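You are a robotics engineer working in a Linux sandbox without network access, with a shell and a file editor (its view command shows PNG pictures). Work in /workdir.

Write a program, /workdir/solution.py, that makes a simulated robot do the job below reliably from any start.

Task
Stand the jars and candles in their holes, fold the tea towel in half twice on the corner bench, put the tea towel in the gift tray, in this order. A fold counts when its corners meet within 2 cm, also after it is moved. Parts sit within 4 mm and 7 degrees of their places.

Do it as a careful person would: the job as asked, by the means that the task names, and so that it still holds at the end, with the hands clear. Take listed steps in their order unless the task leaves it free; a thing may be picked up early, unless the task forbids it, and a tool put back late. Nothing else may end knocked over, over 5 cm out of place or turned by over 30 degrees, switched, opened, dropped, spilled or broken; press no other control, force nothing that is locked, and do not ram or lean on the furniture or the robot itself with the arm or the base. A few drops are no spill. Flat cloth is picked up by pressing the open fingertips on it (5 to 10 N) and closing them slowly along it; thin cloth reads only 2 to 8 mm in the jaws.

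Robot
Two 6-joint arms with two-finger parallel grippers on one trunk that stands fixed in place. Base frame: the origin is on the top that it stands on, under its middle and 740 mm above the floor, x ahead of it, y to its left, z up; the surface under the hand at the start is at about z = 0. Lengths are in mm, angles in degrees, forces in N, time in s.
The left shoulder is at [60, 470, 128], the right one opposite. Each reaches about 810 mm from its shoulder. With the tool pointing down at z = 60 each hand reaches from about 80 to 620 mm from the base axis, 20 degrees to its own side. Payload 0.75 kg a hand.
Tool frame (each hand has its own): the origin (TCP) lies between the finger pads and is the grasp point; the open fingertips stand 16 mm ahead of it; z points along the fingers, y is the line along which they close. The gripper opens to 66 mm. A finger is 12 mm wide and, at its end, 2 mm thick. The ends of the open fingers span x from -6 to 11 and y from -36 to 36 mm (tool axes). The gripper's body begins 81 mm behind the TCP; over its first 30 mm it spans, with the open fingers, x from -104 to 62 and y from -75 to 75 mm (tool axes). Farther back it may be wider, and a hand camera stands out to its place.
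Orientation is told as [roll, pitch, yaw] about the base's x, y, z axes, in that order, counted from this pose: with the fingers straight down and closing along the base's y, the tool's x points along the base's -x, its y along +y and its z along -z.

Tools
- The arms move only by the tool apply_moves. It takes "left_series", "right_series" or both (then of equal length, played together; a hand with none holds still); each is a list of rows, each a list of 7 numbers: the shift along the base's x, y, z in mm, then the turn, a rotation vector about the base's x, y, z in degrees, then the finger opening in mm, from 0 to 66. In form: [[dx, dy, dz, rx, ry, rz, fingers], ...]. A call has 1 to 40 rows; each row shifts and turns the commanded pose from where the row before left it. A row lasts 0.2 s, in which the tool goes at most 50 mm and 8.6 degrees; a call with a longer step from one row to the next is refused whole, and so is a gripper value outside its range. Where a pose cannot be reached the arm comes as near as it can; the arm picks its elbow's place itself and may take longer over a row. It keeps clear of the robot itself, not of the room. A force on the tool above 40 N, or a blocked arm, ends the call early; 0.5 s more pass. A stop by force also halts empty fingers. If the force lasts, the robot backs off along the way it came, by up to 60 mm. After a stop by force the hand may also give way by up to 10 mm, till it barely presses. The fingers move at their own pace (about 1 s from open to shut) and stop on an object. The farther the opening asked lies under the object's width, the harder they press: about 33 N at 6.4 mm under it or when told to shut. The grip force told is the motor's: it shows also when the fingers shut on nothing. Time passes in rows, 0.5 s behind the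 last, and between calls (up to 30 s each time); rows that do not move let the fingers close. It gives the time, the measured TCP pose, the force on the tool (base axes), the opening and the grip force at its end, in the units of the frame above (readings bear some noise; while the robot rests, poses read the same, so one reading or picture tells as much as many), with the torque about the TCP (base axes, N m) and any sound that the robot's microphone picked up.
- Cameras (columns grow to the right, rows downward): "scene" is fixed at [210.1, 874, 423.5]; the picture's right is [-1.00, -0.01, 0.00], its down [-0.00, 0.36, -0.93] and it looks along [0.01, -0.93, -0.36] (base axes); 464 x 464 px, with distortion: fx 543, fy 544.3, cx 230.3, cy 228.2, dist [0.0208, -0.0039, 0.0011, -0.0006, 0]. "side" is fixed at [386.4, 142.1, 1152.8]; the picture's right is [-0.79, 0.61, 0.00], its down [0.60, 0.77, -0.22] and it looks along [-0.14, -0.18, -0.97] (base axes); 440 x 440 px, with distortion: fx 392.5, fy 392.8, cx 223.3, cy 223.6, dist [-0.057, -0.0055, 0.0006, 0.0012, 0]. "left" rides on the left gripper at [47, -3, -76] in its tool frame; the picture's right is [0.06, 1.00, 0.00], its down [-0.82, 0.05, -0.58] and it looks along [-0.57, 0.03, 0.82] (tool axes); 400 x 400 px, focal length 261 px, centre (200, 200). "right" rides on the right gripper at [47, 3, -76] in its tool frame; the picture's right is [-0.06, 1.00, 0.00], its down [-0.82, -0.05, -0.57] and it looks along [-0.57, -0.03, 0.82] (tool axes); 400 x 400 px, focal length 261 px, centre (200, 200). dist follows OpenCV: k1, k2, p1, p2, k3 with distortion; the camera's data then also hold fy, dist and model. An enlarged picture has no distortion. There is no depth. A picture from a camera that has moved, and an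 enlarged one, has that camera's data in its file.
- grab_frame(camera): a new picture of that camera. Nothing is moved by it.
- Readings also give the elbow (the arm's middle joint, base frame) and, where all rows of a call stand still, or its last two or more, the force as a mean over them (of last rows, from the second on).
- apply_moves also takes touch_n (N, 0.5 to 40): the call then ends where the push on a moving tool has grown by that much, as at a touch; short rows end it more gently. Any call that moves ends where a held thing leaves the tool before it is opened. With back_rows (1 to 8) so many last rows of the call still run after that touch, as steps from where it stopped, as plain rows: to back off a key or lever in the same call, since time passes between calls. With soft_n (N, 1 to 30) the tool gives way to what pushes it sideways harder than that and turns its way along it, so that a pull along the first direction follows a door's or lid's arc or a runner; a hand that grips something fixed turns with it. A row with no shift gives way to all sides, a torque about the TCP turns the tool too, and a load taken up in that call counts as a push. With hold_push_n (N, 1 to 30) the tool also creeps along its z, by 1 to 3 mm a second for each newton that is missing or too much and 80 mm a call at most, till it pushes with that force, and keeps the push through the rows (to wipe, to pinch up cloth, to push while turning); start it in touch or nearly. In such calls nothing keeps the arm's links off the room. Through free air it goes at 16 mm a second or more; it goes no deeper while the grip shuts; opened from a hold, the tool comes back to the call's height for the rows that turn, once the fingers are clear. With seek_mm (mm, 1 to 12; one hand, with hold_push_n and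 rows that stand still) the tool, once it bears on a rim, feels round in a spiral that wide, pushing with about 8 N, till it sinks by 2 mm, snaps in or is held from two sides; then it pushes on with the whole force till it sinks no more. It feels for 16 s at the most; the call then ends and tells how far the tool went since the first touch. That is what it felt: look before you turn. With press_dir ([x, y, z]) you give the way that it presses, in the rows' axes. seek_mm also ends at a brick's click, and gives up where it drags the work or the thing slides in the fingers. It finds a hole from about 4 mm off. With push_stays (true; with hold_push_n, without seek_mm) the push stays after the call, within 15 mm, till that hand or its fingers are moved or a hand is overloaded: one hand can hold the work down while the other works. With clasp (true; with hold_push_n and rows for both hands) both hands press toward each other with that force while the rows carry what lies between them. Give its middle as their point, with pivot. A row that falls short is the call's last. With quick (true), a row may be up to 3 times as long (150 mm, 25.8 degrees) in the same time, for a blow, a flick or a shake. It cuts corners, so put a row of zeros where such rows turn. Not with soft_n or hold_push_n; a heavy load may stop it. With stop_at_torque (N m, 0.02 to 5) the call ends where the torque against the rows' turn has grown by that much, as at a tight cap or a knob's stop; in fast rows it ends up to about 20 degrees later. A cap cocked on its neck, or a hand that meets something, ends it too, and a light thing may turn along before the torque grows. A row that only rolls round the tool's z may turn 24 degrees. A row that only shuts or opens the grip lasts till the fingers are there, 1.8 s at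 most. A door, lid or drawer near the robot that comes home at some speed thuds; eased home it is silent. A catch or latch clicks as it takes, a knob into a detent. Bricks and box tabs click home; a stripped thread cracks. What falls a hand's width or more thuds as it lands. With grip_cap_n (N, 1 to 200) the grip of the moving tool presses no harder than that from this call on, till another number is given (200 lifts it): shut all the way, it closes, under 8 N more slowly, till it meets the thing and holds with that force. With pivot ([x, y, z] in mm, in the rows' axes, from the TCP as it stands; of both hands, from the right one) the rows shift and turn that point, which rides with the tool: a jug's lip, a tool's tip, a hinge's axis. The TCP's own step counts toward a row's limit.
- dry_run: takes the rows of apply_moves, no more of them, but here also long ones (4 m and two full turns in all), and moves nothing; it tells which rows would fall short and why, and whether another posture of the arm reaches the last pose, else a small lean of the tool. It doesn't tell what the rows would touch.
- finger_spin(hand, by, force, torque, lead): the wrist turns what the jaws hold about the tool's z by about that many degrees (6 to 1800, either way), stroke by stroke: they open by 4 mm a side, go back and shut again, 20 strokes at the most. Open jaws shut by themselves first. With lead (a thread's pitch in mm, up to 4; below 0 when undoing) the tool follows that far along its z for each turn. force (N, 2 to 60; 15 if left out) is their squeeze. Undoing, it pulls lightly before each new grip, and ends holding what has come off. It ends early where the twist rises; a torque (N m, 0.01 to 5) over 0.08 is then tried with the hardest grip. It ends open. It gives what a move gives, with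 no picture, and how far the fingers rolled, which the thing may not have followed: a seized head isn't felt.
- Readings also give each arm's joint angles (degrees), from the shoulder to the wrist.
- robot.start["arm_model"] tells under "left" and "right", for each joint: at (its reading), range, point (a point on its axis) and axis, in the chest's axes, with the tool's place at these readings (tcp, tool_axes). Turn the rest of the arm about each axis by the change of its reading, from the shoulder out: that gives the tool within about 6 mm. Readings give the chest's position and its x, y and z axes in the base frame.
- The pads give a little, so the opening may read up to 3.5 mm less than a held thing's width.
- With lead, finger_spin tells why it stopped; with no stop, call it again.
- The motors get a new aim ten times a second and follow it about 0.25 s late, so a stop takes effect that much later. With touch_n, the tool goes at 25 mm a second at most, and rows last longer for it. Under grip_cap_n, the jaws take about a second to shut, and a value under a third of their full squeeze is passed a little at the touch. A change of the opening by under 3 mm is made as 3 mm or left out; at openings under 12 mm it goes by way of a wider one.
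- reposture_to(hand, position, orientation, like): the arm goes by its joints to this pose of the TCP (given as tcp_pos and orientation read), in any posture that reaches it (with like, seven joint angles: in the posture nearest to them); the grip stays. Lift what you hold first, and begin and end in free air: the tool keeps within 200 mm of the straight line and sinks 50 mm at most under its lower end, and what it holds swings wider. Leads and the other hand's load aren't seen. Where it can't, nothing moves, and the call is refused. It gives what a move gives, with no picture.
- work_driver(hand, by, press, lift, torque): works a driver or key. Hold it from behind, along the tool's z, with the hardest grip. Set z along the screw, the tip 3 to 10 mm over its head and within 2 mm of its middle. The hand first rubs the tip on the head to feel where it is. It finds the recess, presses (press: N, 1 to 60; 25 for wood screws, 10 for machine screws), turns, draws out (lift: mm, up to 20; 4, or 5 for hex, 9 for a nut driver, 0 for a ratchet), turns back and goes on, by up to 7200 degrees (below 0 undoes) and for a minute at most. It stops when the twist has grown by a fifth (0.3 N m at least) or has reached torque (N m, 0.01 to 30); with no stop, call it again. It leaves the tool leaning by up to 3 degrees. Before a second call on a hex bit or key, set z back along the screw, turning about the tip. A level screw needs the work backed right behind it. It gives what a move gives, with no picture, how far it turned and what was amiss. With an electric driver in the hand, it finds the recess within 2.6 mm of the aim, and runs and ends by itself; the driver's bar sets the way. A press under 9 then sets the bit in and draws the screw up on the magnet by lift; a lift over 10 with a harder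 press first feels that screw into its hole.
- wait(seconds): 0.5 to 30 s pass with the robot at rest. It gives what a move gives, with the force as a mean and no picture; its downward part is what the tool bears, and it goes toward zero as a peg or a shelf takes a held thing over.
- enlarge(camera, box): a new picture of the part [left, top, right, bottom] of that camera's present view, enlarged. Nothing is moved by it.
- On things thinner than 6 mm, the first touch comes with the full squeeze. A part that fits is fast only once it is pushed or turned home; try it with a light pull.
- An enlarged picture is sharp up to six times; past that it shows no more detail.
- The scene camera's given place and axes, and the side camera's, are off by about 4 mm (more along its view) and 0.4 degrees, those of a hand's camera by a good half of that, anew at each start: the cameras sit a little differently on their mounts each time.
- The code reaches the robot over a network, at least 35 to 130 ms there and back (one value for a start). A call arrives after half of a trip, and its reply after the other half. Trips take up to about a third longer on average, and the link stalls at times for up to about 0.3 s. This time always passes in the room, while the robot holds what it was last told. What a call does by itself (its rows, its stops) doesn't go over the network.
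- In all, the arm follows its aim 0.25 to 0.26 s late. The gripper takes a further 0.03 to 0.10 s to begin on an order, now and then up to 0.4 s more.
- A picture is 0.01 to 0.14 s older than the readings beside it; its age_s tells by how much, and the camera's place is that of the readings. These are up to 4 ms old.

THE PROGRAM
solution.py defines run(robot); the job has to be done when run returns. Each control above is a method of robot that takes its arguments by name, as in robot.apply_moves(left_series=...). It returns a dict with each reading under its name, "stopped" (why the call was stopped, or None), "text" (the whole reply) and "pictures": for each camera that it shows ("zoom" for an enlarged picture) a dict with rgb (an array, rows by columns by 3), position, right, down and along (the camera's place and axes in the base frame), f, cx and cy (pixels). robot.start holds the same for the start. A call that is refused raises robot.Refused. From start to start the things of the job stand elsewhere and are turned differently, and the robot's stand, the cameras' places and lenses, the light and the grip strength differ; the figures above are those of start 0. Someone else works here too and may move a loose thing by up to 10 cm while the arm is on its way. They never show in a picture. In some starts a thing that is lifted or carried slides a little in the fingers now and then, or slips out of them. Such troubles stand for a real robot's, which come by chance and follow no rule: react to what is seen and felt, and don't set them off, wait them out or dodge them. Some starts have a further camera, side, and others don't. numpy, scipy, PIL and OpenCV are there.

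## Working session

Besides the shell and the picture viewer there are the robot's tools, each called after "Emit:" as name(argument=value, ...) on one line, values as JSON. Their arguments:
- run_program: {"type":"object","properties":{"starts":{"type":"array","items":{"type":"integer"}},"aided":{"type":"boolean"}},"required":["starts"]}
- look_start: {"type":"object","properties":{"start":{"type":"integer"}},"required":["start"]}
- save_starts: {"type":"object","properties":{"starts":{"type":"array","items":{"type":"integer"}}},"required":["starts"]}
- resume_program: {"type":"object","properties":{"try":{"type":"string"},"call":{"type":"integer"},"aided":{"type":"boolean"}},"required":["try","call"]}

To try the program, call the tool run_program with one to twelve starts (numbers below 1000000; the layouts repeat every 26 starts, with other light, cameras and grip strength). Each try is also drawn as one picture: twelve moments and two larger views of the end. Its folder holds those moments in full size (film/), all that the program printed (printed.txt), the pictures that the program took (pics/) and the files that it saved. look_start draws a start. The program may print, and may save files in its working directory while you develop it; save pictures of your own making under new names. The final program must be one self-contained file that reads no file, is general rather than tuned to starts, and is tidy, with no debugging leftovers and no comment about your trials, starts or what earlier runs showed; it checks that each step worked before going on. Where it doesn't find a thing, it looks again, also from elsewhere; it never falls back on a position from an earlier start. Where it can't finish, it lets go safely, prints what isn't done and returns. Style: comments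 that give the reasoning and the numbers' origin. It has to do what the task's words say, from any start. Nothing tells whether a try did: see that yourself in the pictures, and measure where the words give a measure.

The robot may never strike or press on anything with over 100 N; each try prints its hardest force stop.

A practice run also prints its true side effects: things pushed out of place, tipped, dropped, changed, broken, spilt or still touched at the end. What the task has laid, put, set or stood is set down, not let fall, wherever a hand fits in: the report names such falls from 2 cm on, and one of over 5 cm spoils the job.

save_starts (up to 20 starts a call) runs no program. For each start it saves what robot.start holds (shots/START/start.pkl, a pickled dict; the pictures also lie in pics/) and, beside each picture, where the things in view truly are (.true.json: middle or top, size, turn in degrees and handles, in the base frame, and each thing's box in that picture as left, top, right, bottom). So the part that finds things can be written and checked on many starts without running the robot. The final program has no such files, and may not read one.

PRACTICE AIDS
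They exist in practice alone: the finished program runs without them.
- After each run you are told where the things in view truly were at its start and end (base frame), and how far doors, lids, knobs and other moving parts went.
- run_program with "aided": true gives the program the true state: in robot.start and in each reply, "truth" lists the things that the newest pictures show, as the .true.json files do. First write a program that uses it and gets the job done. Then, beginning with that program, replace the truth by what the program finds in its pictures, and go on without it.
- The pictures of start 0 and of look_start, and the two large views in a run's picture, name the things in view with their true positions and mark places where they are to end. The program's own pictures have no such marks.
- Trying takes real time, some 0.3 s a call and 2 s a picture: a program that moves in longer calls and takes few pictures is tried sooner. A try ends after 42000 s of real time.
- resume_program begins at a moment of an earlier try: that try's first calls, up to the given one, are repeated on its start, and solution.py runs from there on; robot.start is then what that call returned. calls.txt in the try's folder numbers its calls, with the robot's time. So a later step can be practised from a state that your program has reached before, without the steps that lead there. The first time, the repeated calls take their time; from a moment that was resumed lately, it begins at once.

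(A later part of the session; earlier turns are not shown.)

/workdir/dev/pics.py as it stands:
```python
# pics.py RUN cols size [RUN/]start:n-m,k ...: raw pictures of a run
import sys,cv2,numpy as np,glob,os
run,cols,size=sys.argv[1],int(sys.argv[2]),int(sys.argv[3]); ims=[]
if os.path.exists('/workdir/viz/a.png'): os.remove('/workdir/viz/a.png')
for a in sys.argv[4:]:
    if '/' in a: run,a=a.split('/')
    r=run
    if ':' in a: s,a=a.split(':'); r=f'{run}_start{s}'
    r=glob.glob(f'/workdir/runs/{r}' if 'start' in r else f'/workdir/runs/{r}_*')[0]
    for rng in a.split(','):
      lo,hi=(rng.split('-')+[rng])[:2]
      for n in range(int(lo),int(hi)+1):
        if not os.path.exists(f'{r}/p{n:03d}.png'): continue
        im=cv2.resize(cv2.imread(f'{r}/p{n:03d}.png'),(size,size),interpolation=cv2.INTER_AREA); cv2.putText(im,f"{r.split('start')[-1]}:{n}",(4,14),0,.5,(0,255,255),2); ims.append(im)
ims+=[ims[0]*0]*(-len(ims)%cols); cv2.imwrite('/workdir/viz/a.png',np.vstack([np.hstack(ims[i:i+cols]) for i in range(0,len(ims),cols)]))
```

Emit:
resume_program(try="116_start18", call=62, aided=true)

```text
start 18: the program ran to its end; ended at 169 s after 23 calls; force stops 0; side effects: none; picture: runs/118_start18/film.png
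truly, at the start (base frame, mm): gift tray middle [330.0, -461.0, 12.0], turned 14.0 degrees; jam jar middle [322.0, 199.0, 33.0], turned 69.0 degrees; jam jar middle [379.0, 250.0, 33.0], turned -86.0 degrees; jam jar middle [453.0, 255.0, 33.0], turned -86.0 degrees; beeswax candle middle [432.0, 181.0, 41.0], turned 150.0 degrees; beeswax candle middle [302.0, 261.0, 41.0], turned 177.0 degrees; beeswax candle middle [513.0, 250.0, 35.0], turned 13.0 degrees; tea towel middle [423.0, -45.0, 21.0], its own corners [[437.0, 71.0, 2.0], [368.0, -59.0, 1.0], [444.0, -160.0, 1.0], [454.0, 29.0, 1.0]], 24% lying open; corner bench top [350.0, -72.0, 0.0], turned -90.0 degrees; gift tray top [343.0, -516.0, 6.0], turned 14.0 degrees; plywood goods board middle [382.0, 218.0, 5.0], turned -86.0 degrees; green t-shirt middle [428.0, 460.0, 35.0], its own corners (two of the hem, then the upper outer ends) [[331.0, 439.0, 2.0], [421.0, 425.0, 1.0], [500.0, 389.0, 1.0], [394.0, 558.0, 1.0]], the middle of its top edge [526.0, 499.0, 8.0], 22% lying open
truly, at the end (base frame, mm): gift tray middle [330.0, -461.0, 12.0], turned 14.0 degrees; jam jar middle [322.0, 199.0, 33.0], turned 69.0 degrees; jam jar middle [379.0, 250.0, 33.0], turned -86.0 degrees; jam jar middle [453.0, 255.0, 33.0], turned -86.0 degrees; beeswax candle middle [432.0, 181.0, 41.0], turned 150.0 degrees; beeswax candle middle [302.0, 261.0, 41.0], turned 177.0 degrees; beeswax candle middle [513.0, 250.0, 35.0], turned 13.0 degrees; tea towel middle [391.0, -44.0, 2.0], its own corners [[214.0, 94.0, 1.0], [443.0, 87.0, 5.0], [449.0, -182.0, 2.0], [220.0, -176.0, 10.0]], 80% lying open; corner bench top [350.0, -72.0, 0.0], turned -90.0 degrees; gift tray top [343.0, -516.0, 6.0], turned 14.0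 degrees; plywood goods board middle [382.0, 218.0, 5.0], turned -86.0 degrees
```

```bash
cd /workdir && cut -c1-220 runs/117_start5/notes.txt runs/118_start18/notes.txt; python3 dev/pics.py 117 3 520 5:8-10 118/18:8-10
```

```text
#5 t170 LOOK [1, 2, 3, 4] (456,160,1) (220,142,3) (216,-128,1) (470,-100,3) gaps [236, 255, 260, 270, 374, 347]
#5 t170 [[np.True_, np.True_], [np.True_, np.True_]]
#15 t203 hang_out [C-1(212,125,0)L314,C1(205,-108,0)L321] -> True open 43.6 44.3
#20 t208 LOOK [5, 6, 7, 8] (219,181,1) (461,142,4) (465,-118,2) (221,-78,16) gaps [245, 247, 259, 260, 387, 325]
#20 t208 FLAT {l:Layer(205,48,0)a-4.6n14s-1.1, r:Layer(205,46,0)a-4.4n13s-1.4}
#23 t208 [('C-1(211,164,0)L243', np.True_), ('C1(193,-72,0)L265', np.False_), ('C-1(527,-99,0)L69', np.True_), ('C1(530,140,0)L72', np.True_)]
#5 t131 LOOK [1, 2, 3, 4] (462,99,1) (199,97,3) (186,-171,1) (470,-162,3) gaps [263, 284, 261, 268, 386, 374]
#5 t131 [[np.True_, np.True_], [np.True_, np.True_]]
#15 t160 hang_out [C-1(200,78,0)L332,C1(184,-150,0)L335] -> True open 44.2 43.4
#20 t166 LOOK [5, 6, 7, 8] (214,94,1) (443,87,5) (449,-182,2) (220,-176,10) gaps [229, 229, 270, 269, 362, 344]
#20 t166 FLAT {l:Layer(218,-42,0)a0.8n7s-0.4, r:Layer(215,-40,0)a0.6n7s-0.0}
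#23 t166 [('C-1(216,75,0)L229', np.True_), ('C-1(533,-155,0)L317', np.True_), ('C1(214,-157,0)L154', np.True_), ('C1(535,76,0)L83', np.True_)]
```

View /workdir/viz/a.png

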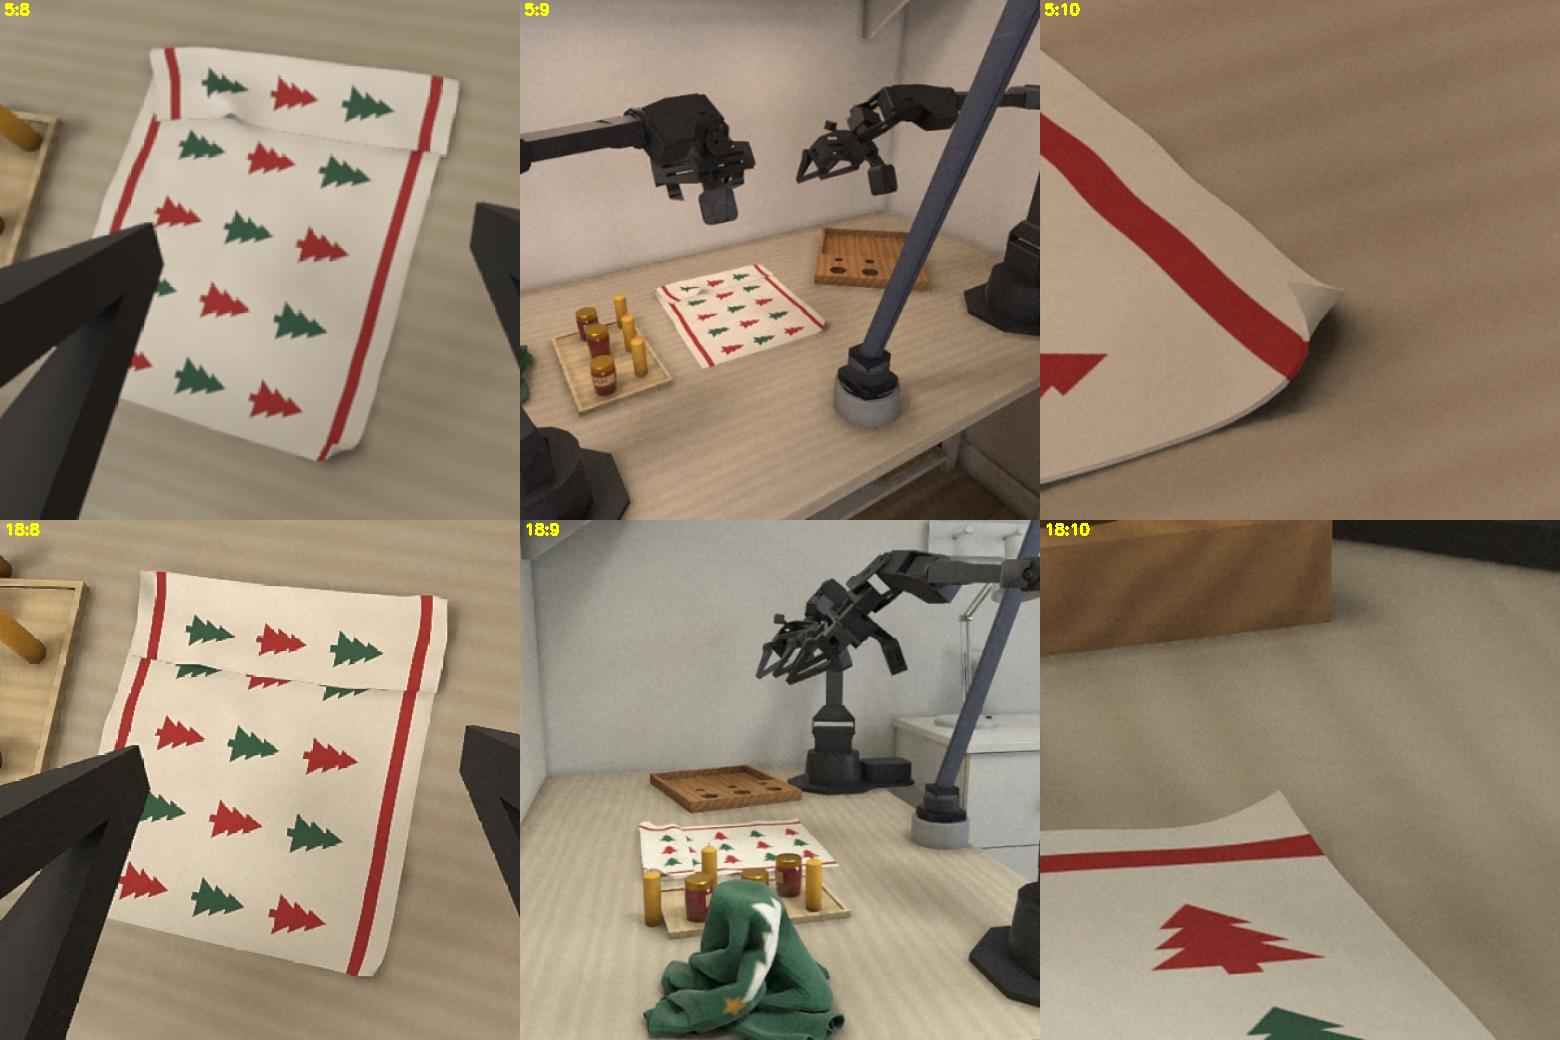

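```bash
cd /workdir && wc -l src/* && cat src/80_spread.py
```

```text
   170 src/10_core.py
    39 src/15_bias.py
   210 src/20_motion.py
   226 src/30_picture.py
   175 src/40_tray.py
   129 src/45_eyes.py
    46 src/50_survey.py
    61 src/52_tray_move.py
   213 src/55_parts_sight.py
   351 src/60_parts.py
   296 src/70_cloth_sight.py
    42 src/72_stack_sight.py
   135 src/75_site.py
   379 src/80_spread.py
   221 src/85_fold.py
   142 src/88_stow.py
    61 src/90_run.py
  2896 total


# ---------------------------------------------------------------- handling cloth

# A grip sits this far inside a long edge, on the stripe.
GRIP_INSET = 21.0
# This opening gathers the top layer alone.
PINCH = 44


def tipped(hand, place, angle, roll=0.0, leans=range(15, 75, 3), opening=0, side=None):
    """The fingertips at `place`, closing along `angle` and tipped that way by `roll`.

    They lean to the right of it (`side` 1, as suits the left hand) or to the left by the first of
    `leans` that is within reach. With an `opening`, the place is that of the lower fingertip."""
    def leaning(lean):
        axes = turn(-roll * toward(angle + 90)) @ tool_axes(angle - 90 * (side or SIDE[hand]), lean)
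        return tip_at(place + np.sign(opening * axes[2, 1]) * (opening / 2 + 1) * axes[:, 1], axes)

    return max(map(leaning, leans), key=lambda pose: min(joint_margin(hand, *pose), 2))


class ClothHands:
    """Looks at the towel, and presses, drags, pinches and carries it."""

    def __init__(self, body, eyes):
        self.body, self.eyes, self.site = body, eyes, Site(eyes)
        self.lane_middle, self.lane_angle, self.lane_gap = vec(320, 30, 0), 0.0, 0.0
        self.chance = np.random.default_rng(0)

    def tip(self, hand):
        place, axes = self.body.arm[hand].pose
        return place + axes @ TIP

    def in_lane(self, along, across, height=0.0):
        return self.lane_middle + turn_z(self.lane_angle) @ vec(along, across, height)

    def look(self, height=2.0):
        """The whole towel, seen by both hands from above the lane, or from elsewhere if need be."""
        pictures = []
        for x, y in ((0, 0), (70, 0), (0, 130), (0, -130), (-70, 0), (0, -280)):
            middle = self.lane_middle + [x, y, 0]
            self.body.travel({hand: looking_at(hand, middle + [-60, 130 * SIDE[hand], 380],
                                               middle + [80, 50 * SIDE[hand], 0], 180 - 15 * SIDE[hand])
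                              for hand in HANDS}, opening=66)
            pictures += [self.eyes.look(hand) for hand in HANDS]
            for picture in pictures[-2:]:
                self.site.notice(picture)
            cloth = Cloth(pictures, height)
            if cloth.whole:
                return Cloth(pictures + [self.eyes.look(hand, cloth.rim[::20], 50) for hand in HANDS], height)
        raise Trouble("the tea towel is not to be seen")

    def look_over(self, hand, points):
        """An enlarged picture of these points from above."""
        middle = np.mean(points, axis=0)
        poses = [looking_at(hand, middle + back * toward(heading(SHOULDER[hand] - middle)) + height * UP, middle, facing)
                 for facing in range(0, 360, 15) for back, height in ((30, 330), (50, 390), (110, 400))]
        pose = max(poses, key=lambda pose: 20 * min(joint_margin(hand, *pose) - 3, 0) + 40 * -pose[1][2, 2]
                   + min(self.eyes.room_in_view(hand, pose, points), 25) - 0.05 * abs(joints(hand, *pose)[5]))
        self.body.travel({hand: pose, OTHER[hand]: parked(OTHER[hand])}, opening=66)
        return self.eyes.look(hand, points, 15)

    def shifts_seen(self, layers, places, within):
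        """How far each hand sees the towel lie beside its layer, at its place; None where it cannot tell."""
        return {hand: layers[hand].shift_at(places[hand], Cloth([self.eyes.look(hand)], 3.0).trees(), within) for hand in HANDS}

    def sight(self, poses, layers, places):
        """The shifts as seen from these poses close above the towel.

        From the height of an overview the two hands disagree by up to 10 mm."""
        self.body.travel(poses, opening=66, height=120)
        shifts = self.shifts_seen(layers, places, 16)
        if any(shift is None for shift in shifts.values()):
            raise Slip
        return shifts

    def touch_down(self, poses, opening, push, rows=3):
        """Sets the fingertips on the cloth from above, in one steady descent so that both bear."""
        body = self.body
        for hand in HANDS:
            if hand not in poses and body.arm[hand].place[2] > 100 and abs(body.arm[hand].place[1]) < 300:
                body.park([hand])
        body.travel({hand: lifted(pose, 50) for hand, pose in poses.items()}, opening=opening, height=120)
        body.follow({hand: [lifted(pose, 16)] for hand, pose in poses.items()}, speed=100)
        body.follow({hand: [lifted(pose, -1)] for hand, pose in poses.items()}, speed=40, bearing=True)
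        body.fingers(poses, [opening] * rows, hold_push_n=push)

    def lift_off(self, hands, by=50):
        # A push leaves the command some 20 mm below the fingertips.
        self.body.shift({hand: (by + 20) * UP for hand in hands}, rows=4)

    def glide(self, paths, step=14.0, **options):
        """Shifts and turns the commands as they stand, level, by the steps between the given poses."""
        rows = {hand: [] for hand in paths}
        for k in range(1, len(next(iter(paths.values())))):
            moves = {hand: vec(on_bench(path[k][0] - path[k - 1][0]), rotvec(path[k][1] @ path[k - 1][1].T))
                     for hand, path in paths.items()}
            count = int(max(max(norm(move[:3]) / step, norm(move[3:]) / 6) for move in moves.values())) + 1
            for hand, move in moves.items():
                rows[hand] += [vec(move / count, self.body.arm[hand].asked_opening).tolist()] * count
        return self.body.apply(rows, **options)

    def press_on(self, tracks, push):
        """Presses shut fingertips on the first of each hand's places; gives poses for them all, or None."""
        ways = {hand: [(0.5 * lean + 0.1 * abs(wrap(yaw - heading(track[0] - SHOULDER[hand]))),
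                        [tip_at(place, tool_axes(yaw, lean)) for place in track])
                       for yaw in range(0, 360, 30) for lean in (0, 15, 30)] for hand, track in tracks.items()}
        paths, short = self.site.best_ways(ways, 0)
        if short > 4:
            return None
        self.touch_down({hand: path[0] for hand, path in paths.items()}, 0, push, rows=2)
        return paths

    def drag(self, tracks, push=3):
        """Draws the cloth along each hand's list of places; says whether they were within reach."""
        if paths := self.press_on(tracks, push):
            self.glide(paths, hold_push_n=push)
            self.lift_off(paths)
        return bool(paths)

    def pinch(self, poses, push):
        """Gathers a ridge of cloth in each hand; steps of 4 mm make the jaws shut evenly."""
        self.touch_down(poses, PINCH, push)
        if self.body.fingers(poses, [*range(PINCH - 4, 11, -4), 0], hold_push_n=push):
            self.body.fingers(poses, [0, 0])

    def empty(self, hands):
        """Those of the hands that hold no cloth: a doubled layer reads 2 mm or more."""
        return [hand for hand in hands if self.body.arm[hand].opening < 1.3]

    def take_up(self, ways, again=2):
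        """Pinches the cloth in the best of these ways and lifts it a little; gives the poses, or None.

        A pinch comes up empty where only one fingertip bears, so it is tried again, tilted either way."""
        paths, short = self.site.best_ways(ways, PINCH)
        if short > 4:
            return None
        poses = {hand: path[0] for hand, path in paths.items()}
        self.pinch(poses, 8)
        for tilt in (0.8, -0.8)[:again]:
            if empty := self.empty(poses):
                self.let_go(empty)
                self.pinch({hand: (poses[hand][0], poses[hand][1] @ turn([tilt, 0, 0])) for hand in empty}, 10)
        if self.empty(poses):
            self.let_go(list(poses))
            return None
        self.lift_off(poses, 30)
        return poses

    def let_go(self, hands):
        self.body.fingers(hands, [PINCH])
        self.lift_off(hands)

    @staticmethod
    def edge_grips(edge, inward):
        """Ways to pinch up a ridge that ends at this place of a long edge: best on the stripe."""
        return [(abs(lean - 12) + 3 * deeper, [tip_at(edge + (GRIP_INSET + deeper) * inward, tool_axes(heading(inward), lean))])
                for lean in range(-12, 46, 6) for deeper in (0, 7, 14, 21)]

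    @staticmethod
    def held_span(hand, pose, edge):
        """How far beside the towel's middle line a hand has to stay for the ridge to be just taut."""
        return SIDE[hand] * (WIDTH / 2 + 1 - norm(on_bench(pose[0] + pose[1] @ TIP - edge)))

    def facing_poses(self, middle, angle, spans, roll=0.0):
        """Both hands facing each other about `middle`, leaning in as little as their reach allows.

        `spans` gives each fingertip's place along and across `angle`; `roll` tips the fingers along it."""
        return {hand: tipped(hand, middle + turn_z(angle) @ vec(spans[hand], 0), angle, roll) for hand in HANDS}

    def holding(self):
        return [hand for hand in HANDS if self.body.arm[hand].asked_opening == 0 and not self.empty([hand])]

    def carry(self, steps, **options):
        """Takes the hands through these sets of poses; raises Slip unless they arrive with what they held."""
        holding = [] if "opening" in options else self.holding()
        stopped = self.body.follow({hand: [poses[hand] for poses in steps] for hand in steps[0]}, **options)
        if holding and (stopped or self.empty(holding)
                        or any(norm(self.body.arm[hand].place - pose[0]) > 30 for hand, pose in steps[-1].items())):
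            raise Slip

    def set_down(self):
        """Lets go of the towel; if it hangs from a hand, that lays it along the lane first."""
        arms, holding = self.body.arm, self.holding()
        if holding and (middle := np.mean([self.tip(hand) for hand in holding], axis=0))[2] > 60:
            if len(holding) < 2:
                self.body.park([OTHER[holding[0]]], opening=66)
            ways = [self.in_lane(-100, 0, middle[2]) - middle, self.in_lane(100, 0, 15) - middle]
            self.body.follow({hand: [within_reach(hand, arms[hand].place + way, arms[hand].axes) for way in ways]
                              for hand in holding}, speed=120)
        self.let_go([hand for hand in HANDS if hand in holding or self.tip(hand)[2] < 100] or HANDS)


# ---------------------------------------------------------------- spreading the towel out

def end_pairs(corners, outward):
    """Pairs of open corners that belong to one end, the left hand's first; the best toward `outward` first."""
    pairs = []
    for one, other in product(corners, corners):
        way, between = unit(one.way() + other.way()), other.at(0) - one.at(0)
        if (one.side > other.side and one.way() @ other.way() > 0.4 and abs(between @ way) < 90
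                and 40 < between @ np.cross(UP, way) < WIDTH and one.merit + other.merit > 110):
            pairs.append((one, other) if between[1] < 0 else (other, one))
    return sorted(pairs, key=lambda pair: -sum(corner.merit + corner.at(0) @ outward for corner in pair))


class Spreader(ClothHands):
    """Draws the heap apart till one end lies open, hangs the towel from that end and lays it out.

    Where they can, the fingers press on a single layer: a fold that is pressed stays as a kink."""

    def room(self, points):
        """How far places on the bench lie from anything that a fingertip could strike."""
        return np.min([self.site.gap(points)] + [np.linalg.norm((points - part.foot)[..., :2], axis=-1) - 25
                                                 for part in self.site.loose_parts], axis=0)

    def press_spot(self, cloth, corners, direction):
        """The free spot farthest toward `direction`: at an open corner, or else on a stripe, or else any."""
        def merit(corner):
            # A square fold looks like a corner, but has no opposite one that is of the same hand.
            opposite = any(other.side == corner.side and norm(other.at(0) - corner.at(0)) > 170 for other in corners)
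            return corner.at(16) @ direction + 20 * opposite + 0.08 * corner.at(0)[0]

        outermost = (cloth.rim @ direction).max()
        outer = [corner for corner in corners
                 if corner.square and corner.at(0) @ direction > outermost - 50 and self.room(corner.at(16)) > 22]
        if outer:
            return max(outer, key=merit).at(16, 1)
        inside = distance_to(~cloth.mask) > 10
        spots = raised(cloth.plan.xy[inside], 0)
        return spots[(spots @ direction + 30 * cloth.stripes()[inside] + 20 * np.minimum(self.room(spots) - 28, 0)).argmax()]

    def track(self, start, goal):
        """A way for a fingertip from `start` to `goal` that bends round what is in between."""
        points, ways = np.linspace(start, goal, 13), np.array([toward(angle) for angle in range(0, 360, 20)])
        for _ in range(60):
            points[1:-1] += (points[:-2] + points[2:] - 2 * points[1:-1]) / 4
            for point in points[1:]:
                if (lack := 36 - self.room(point)) > 0:
                    point += lack * ways[self.room(point + 5 * ways).argmax()]
        return list(points)

    def far_left(self):
        """Where the heap's left corner is to go: the far left corner of the lane, or a free spot near it."""
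        spots = np.array([self.in_lane(along, across) for along in range(170, 50, -10) for across in range(110, 0, -5)])
        return spots[(np.linalg.norm(spots - spots[0], axis=1) + 5 * np.maximum(36 - self.room(spots), 0)).argmin()]

    def pull_apart(self, cloth, corners):
        """Pulls the heap's two ends apart along a diagonal of the lane, to 390 of their 430 mm.

        While the right end lies on the tray, the left one goes first, which thins the heap out."""
        axis = unit(cloth.farthest_from(cloth.middle) - cloth.middle)
        axis = axis * np.sign(axis @ toward(50)) if cloth.span > 280 else toward(90)
        spots = {hand: self.press_spot(cloth, corners, SIDE[hand] * axis) for hand in HANDS}
        tail = norm(cloth.rim[(cloth.rim @ axis).argmin()] - spots[RIGHT])
        goal = self.far_left()
        left = {LEFT: self.track(spots[LEFT], goal)}
        right = {RIGHT: self.track(spots[RIGHT], goal - (390 - max(tail - 25, 0)) * toward(self.lane_angle + 27))}
        return self.first_drag([left | right, left, right] if tail < 50 or cloth.span > 280 else [left, left | right])

    def first_drag(self, choices):
        """Makes the first of these drags that is within reach and long enough to change something."""
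        return any(self.drag(tracks) for tracks in choices if max(norm(way[-1] - way[0]) for way in tracks.values()) > 35)

    def widen(self, pair):
        """Draws the longer stripe of an end away from the shorter one, which comes free by that."""
        short, long = sorted(pair, key=lambda corner: corner.length)
        spot, out = long.at(20 if long.square else max(80, long.start + 20), 1), -long.side * np.cross(UP, long.way())
        goal = spot + (205 - (spot - short.at(20)) @ out) * out
        hands = sorted(HANDS, key=lambda hand: norm(goal - SHOULDER[hand]))
        return any(self.drag({hand: self.track(spot, goal)}) for hand in hands)

    def hang_out(self, pair):
        """Hangs the towel from a ridge near one end, so that it falls open, and lays it along the lane.

        Says whether it got hold of it."""
        grips, edges, ways = {}, {}, {}
        for hand, corner in zip(HANDS, pair):
            grips[hand] = max(min(corner.length - 25, 75.0), corner.start + 20, 30.0)
            edges[hand] = corner.at(grips[hand], -STRIPE_INSET)
            ways[hand] = self.edge_grips(edges[hand], corner.side * np.cross(UP, corner.way(grips[hand])))
        if not (poses := self.take_up(ways)):
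            return False
        grip = np.mean(list(grips.values()))
        spans = {hand: (grip - grips[hand], self.held_span(hand, poses[hand], edges[hand])) for hand in HANDS}
        hang, first, last = LENGTH - grip, -210, 190 - np.ptp(list(grips.values())) / 2
        pose = lambda along, height: self.facing_poses(self.in_lane(along, 0, height), self.lane_angle, spans)
        self.carry([pose(0, 0.7 * hang), pose(first, hang + 25)], speed=140, rest=4)
        # The hands go farther than the towel is long, so that its hem trails and does not tuck under.
        self.carry([pose(first + share * (last - first), 4 + height * hang)
                    for share, height in ((0, 0.98), (0.2, 0.88), (0.45, 0.6), (0.75, 0.27), (1, 0.02))], speed=120)
        self.let_go(HANDS)
        return True

    def shake_out(self, cloth, corners):
        """Hangs the towel from one spot at its rim and lays it down anew along the lane's diagonal."""
        for angle in self.chance.permutation(range(0, 360, 45)):
            spot = self.press_spot(cloth, corners, toward(angle))
            inward = unit(cloth.middle - spot)
            ways = [(lean, [tip_at(spot + 20 * inward, tool_axes(heading(inward) + side, lean))])
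                    for side in (90, -90) for lean in (0, 15, 30)]
            if self.take_up({LEFT: ways}):
                start, goal = self.in_lane(-150, -50), self.far_left()
                self.carry([{LEFT: tipped(LEFT, place, heading(place - SHOULDER[LEFT]) + 90)}
                            for place in (self.in_lane(0, 0, 300), start + 430 * UP, goal + 10 * UP)], speed=140)
                self.let_go([LEFT])
                return True
        return False

    def flat_side(self, hand, pictures):
        """The towel as this hand sees it, counted from its near end, if the hand's side of it lies flat.

        The far end may be folded over, as long as that leaves the middle free for a pinch."""
        cloth, side = Cloth([picture for picture in pictures if picture.hand == hand]), SIDE[hand]
        found = top_layer(cloth, toward(self.lane_angle))
        if found is None or len(found.own) < 6 or abs(wrap(found.angle - self.lane_angle)) > 18:
            return None
        # A wavy hem may keep the first column of trees from being found.
        for layer in (found, found.counted_from(TREE_COLUMNS[0] - TREE_COLUMNS[1])):
            ends = [cloth.reach(layer.at(20, side * v), -layer.u) - 20 for v in (32, 100, 122)]
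            length = 230 + cloth.reach(layer.at(230, side * 100), layer.u)
            us = np.arange(20, 221, 5)
            hem = cloth.at(cloth.mask, layer.at(us, side * (WIDTH / 2 - 8)))
            stripe = cloth.at(grow(cloth.red, 2), layer.at(us, side * (WIDTH / 2 - STRIPE_INSET)))
            if (np.abs(ends).max() < 11 and length > 302 and min(hem.mean(), stripe.mean()) > 0.88
                    and TREE_COLUMNS[2] <= layer.own[:, 0].max() <= TREE_COLUMNS[-1]):
                return layer
        return None

    def flat_layers(self, cloth):
        """The flat towel as each hand sees it, or None."""
        layers = {hand: self.flat_side(hand, cloth.pictures) for hand in HANDS}
        return layers if all(layers.values()) else None

    def choose_lane(self):
        self.lane_middle, self.lane_angle, self.lane_gap = self.site.lane()

    def survey(self):
        cloth = self.look()
        self.choose_lane()
        return cloth

    def clear_tray(self):
        """Draws the towel off the tray's holes if it lies on or near them; gives it as last seen."""
        for _ in range(5):
            cloth = self.survey()
            holes = np.array([self.eyes.tray.to_base(at, 0) for _, at in HOLES])
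            if cloth.distance(holes).min() > 42:
                return cloth
            corners = open_corners(cloth)
            nearest_hole = holes[cloth.distance(holes).argmin()]
            if not self.first_drag([
                    {LEFT: self.track(self.press_spot(cloth, corners, toward(90)), self.far_left())},
                    {RIGHT: self.track(self.press_spot(cloth, corners, unit(nearest_hole - cloth.middle)), self.in_lane(0, 10))}]):
                self.shake_out(cloth, corners)
        raise Trouble("the tea towel cannot be taken off the tray")

    def spread(self):
        """Works on the towel till it lies flat in the lane; gives its layers."""
        hung, widened, pulls = False, False, 0
        for _ in range(9):
            cloth = self.survey()
            if layers := self.flat_layers(cloth):
                return layers
            # The end by which the towel has just hung lies at the far side, folded over.
            corners, outward = open_corners(cloth), toward(0) * (-0.3 if hung else 0.05)
            pairs = end_pairs(corners, outward) if cloth.span > 290 else []
            narrow = pairs and norm(pairs[0][0].at(40) - pairs[0][1].at(40)) < 150
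            widened = narrow and not widened and self.widen(pairs[0])
            hung = not widened and any(self.hang_out(pair) for pair in pairs[:2])
            if widened or hung:
                pulls = 0
            elif pulls < 3 and self.pull_apart(cloth, corners):
                pulls += 1
            else:
                pulls = 0
                self.shake_out(cloth, corners)
        raise Trouble("the tea towel cannot be spread out")
```

```bash
cd /workdir && cat src/90_run.py && cat exp/base.py exp/k6.py exp/k7.py
```

```text
# ---------------------------------------------------------------- the job

class Job:
    """The job's steps."""

    def __init__(self, robot):
        self.body = Body(robot)
        self.eyes = Eyes(self.body)
        self.towel = Packer(self.body, self.eyes)
        self.goods = Goods(self.body, self.eyes, self.towel.site)
        self.tray_home = None

    def make_room(self):
        """Finds tray, board and parts; draws the tray aside, for room to fold in, and the towel off the tray."""
        body, eyes, towel, site = self.body, self.eyes, self.towel, self.towel.site
        survey_arms(body, eyes)
        picture = self.goods.view(*BOARD_VIEWS[0])
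        site.notice(picture)
        site.loose_parts = standing_parts(picture)
        towel.choose_lane()
        self.tray_home = eyes.tray.pose.copy()
        # Turning the towel after its first fold takes a gap of some 420 mm between board and tray.
        draw_tray_aside(body, eyes, min(-200, site.board_edge - 420))
        cloth = towel.clear_tray()
        self.goods.choose_handover(lambda points: np.minimum(towel.room(points), cloth.distance(points)))

    def tidy_up(self):
        """Draws the tray back to where it stood, and sees that all is still in it."""
        pull_tray(self.body, self.eyes, lambda tray: norm((tray.pose - self.tray_home)[:2]))
        self.goods.stand_all()
        self.towel.measure_in_bay()
        self.body.park()

    def let_go_safely(self):
        """Lowers whatever the hands hold till it bears on something, and takes them out of the way."""
        body = self.body
        for hand, arm in body.arm.items():
            if arm.asked_opening == 0 and arm.opening > 12:
                body.move(hand, on_bench(arm.place), touch_n=8)
        self.towel.set_down()
        body.park()


def run(robot):
    job = Job(robot)
    steps = [("make room on the bench", job.make_room),
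             ("stand the jars and candles in their holes", job.goods.stand_all),
             ("fold the tea towel twice and put it in the tray", job.towel.fold_and_stow),
             ("put the tray back and check it", job.tidy_up)]
    try:
        while steps:
            steps[0][1]()
            steps.pop(0)
    except (Trouble, Slip, robot.Refused) as trouble:
        print(f"Stopped: {trouble}. Not done: {'; '.join(name for name, _ in steps)}.")
        try:
            job.let_go_safely()
        except (Trouble, robot.Refused) as further:
            print(f"The hands could not be taken out of the way: {further}.")
def startno(): return int(os.getcwd().split('start')[-1])
def setup(robot,cal=None):
    global S,b,e,L,R
    S=Spy(robot); b=Body(S); L,R=b.arm[LEFT],b.arm[RIGHT]
    if cal is None:
        e=Eyes(b); survey_arms(b,e); save_cal(); return
    st=pickle.load(open('/workdir/shots/0/start.pkl','rb'))
    e=Eyes.__new__(Eyes); e.body,e.robot=b,S; e.survey=Survey(b); _f=type('F',(),{'start':st}); e.room=Eyes(Body(_f)).room
    e.mount,e.tint,e.survey.covariance,tp,terms=pickle.load(open(f'/workdir/runs/{cal}_start{startno()}/cal.pkl','rb'))[:5]
    e.survey.tray=Tray(tp); S.start=dict(S.start); S.start['pictures']={h:st['pictures'][h] for h in HANDS}
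    for h in HANDS: b.arm[h].bias.terms=terms[h]
    save_cal()
def save_cal():
    pickle.dump((e.mount,e.tint,e.survey.covariance,e.tray.pose,{h:b.arm[h].bias.terms for h in HANDS}),open(f'cal.pkl','wb'))
def keep(pic):
    pickle.dump(dict(hand=pic.hand,lens=(pic.lens.place,pic.lens.axes,pic.lens.focal,pic.lens.centre),tool=pic.tool,opening=b.arm[pic.hand].opening,tint=pic.tint,truth=S.truth),open(f'k{S.np:03d}.pkl','wb')); pic.n=S.np; return pic
_look=Eyes.look
Eyes.look=lambda self,*a,**k: keep(_look(self,*a,**k))
def note(*a):
    with open('notes.txt','a') as f: print(f'#{S.n} t{S.clock:.0f}',*a,file=f)
def truth_line():
    try: C=S.corners()
    except Exception: return ''
    return ' '.join('(%d,%d,%d)'%tuple(c) for c in C)+' gaps '+str([int(norm(C[i]-C[j])) for i,j in((0,1),(3,2),(0,3),(1,2),(0,2),(1,3))])
_clook=ClothHands.look
def clook(self,*a,**k):
    c=_clook(self,*a,**k); note('LOOK',[p.n for p in c.pictures],truth_line()); return c
ClothHands.look=clook
def short(v):
    if isinstance(v,dict): return '{'+', '.join(f'{str(k)[0]}:{short(x)}' for k,x in v.items())+'}'
    if isinstance(v,(list,tuple)): return '['+short(v[0])+('..' if len(v)>2 else ',')+short(v[-1])+']' if len(v)>1 else '['+''.join(map(short,v))+']'
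    if isinstance(v,np.ndarray): return '' if v.ndim>1 else '('+','.join('%.0f'%x for x in v)+')' if v.ndim else '%.1f'%v
    if isinstance(v,float): return '%.1f'%v
    if isinstance(v,Corner): return f'C{v.side}{short(v.at(0))}L{v.length:.0f}'
    if isinstance(v,Half): return 'Half'+short(v.middle)+'a%.0f n%d miss%.0f drift%.0f c%.0f/%.0f'%(v.top.angle,len(v.top.own),v.miss,v.drift,v.crease[1],v.crease[-1])
    if isinstance(v,Part): return v.kind+short(v.middle)+('L%.0f'%heading(v.axis) if v.lying else '')
    if isinstance(v,Layer): return f'Layer{short(v.origin)}a{v.angle:.1f}n{len(v.own)}s{v.shear:.1f}'
    return str(v) if isinstance(v,(int,str,bool,np.bool_,type(None))) else type(v).__name__
def spy(cls,*names):
    for name in names:
        def make(f,name=name):
            def g(self,*a,**k):
                r=f(self,*a,**k); note(name,*map(short,a),'->',short(r),'open',L.opening,R.opening); return r
            return g
        setattr(cls,name,make(getattr(cls,name)))
_apply=Body.apply
def apply_(self,*a,**k):
    r=_apply(self,*a,**k)
    if r: note('STOP',r[:90])
    return r
Body.apply=apply_
_mh=Folder.measure_half
def mh(self,*a):
    r=_mh(self,*a); note('HALF',[S.np],short(r),truth_line()); return r
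Folder.measure_half=mh
spy(Goods,'stand_up','wick_up','inspect')
spy(Packer,'take_quarter'); spy(Folder,'stretch','fold_across','fold_over'); spy(Spreader,'hang_out','widen','pull_apart','shake_out'); spy(ClothHands,'set_down')
_ss=ClothHands.shifts_seen
def ss(self,*a):
    r=_ss(self,*a); note('sight',[S.np],'->',short(r),'open',truth_line()); return r
ClothHands.shifts_seen=ss
_fl=Spreader.flat_layers
def fl(self,c):
    y=_fl(self,c)
    if y: note('FLAT',short(y)); keep_site()
    return y
Spreader.flat_layers=fl
def slip_init(self,*a):
    import traceback; note('SLIP',[f.name for f in traceback.extract_stack()[-5:-1] if f.name not in('g',)],L.opening,R.opening)
Slip.__init__=slip_init
_mq=Folder.measure_quarter
def mq(self,*a):
    r=_mq(self,*a); note('QUARTER',[S.np],r and (short(r.middle),int(r.angle),int(r.width),int(r.length),float(round(r.fill,2))),truth_line()); return r
Folder.measure_quarter=mq
_bw=Site.best_ways
def bw(self,*a):
    r=_bw(self,*a)
    if r[1]>0.5: note('SHORT',list(a[0]),'%.0f'%r[1],[(int(joint_margin(h,*p[0])),int(min(self.room(h,q,a[1]) for q in p))) for h,p in r[0].items()])
    return r
Site.best_ways=bw
def keep_site(): save_cal(); pickle.dump(t.site.from_board,open('site.pkl','wb'))
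def begin(robot,cal):
    global t,g
    setup(robot,cal); t=Packer(b,e); g=Goods(b,e,t.site)
    t.site.from_board=pickle.load(open(f'/workdir/runs/{cal}_start{startno()}/site.pkl','rb')); t.site.board=t.site.from_board<0; t.choose_lane(); keep_site()
_ji=Job.__init__
def ji(self,robot):
    global b,e,t,g,L,R
    _ji(self,robot); b,e,t,g=self.body,self.eyes,self.towel,self.goods; L,R=b.arm[LEFT],b.arm[RIGHT]
Job.__init__=ji
_mr=Job.make_room
def mr(self): _mr(self); note('ROOM',self.tray_home,e.tray.pose,'board %d gap %d'%(t.site.board_edge,t.lane_gap)); keep_site()
Job.make_room=mr
_fs=Packer.fold_and_stow
def fs(self): note('PARTS DONE'); keep_site(); return _fs(self)
Packer.fold_and_stow=fs
def trouble_init(self,*a): Exception.__init__(self,*a); note('TROUBLE',*a)
Trouble.__init__=trouble_init
real_run=run
def whole(robot,parts=True):
    global S
    S=Spy(robot)
    if not parts: Goods.stand_all=lambda self:None
    real_run(S); note('END')
def run(robot): whole(robot)
def run(robot): whole(robot,False)
```

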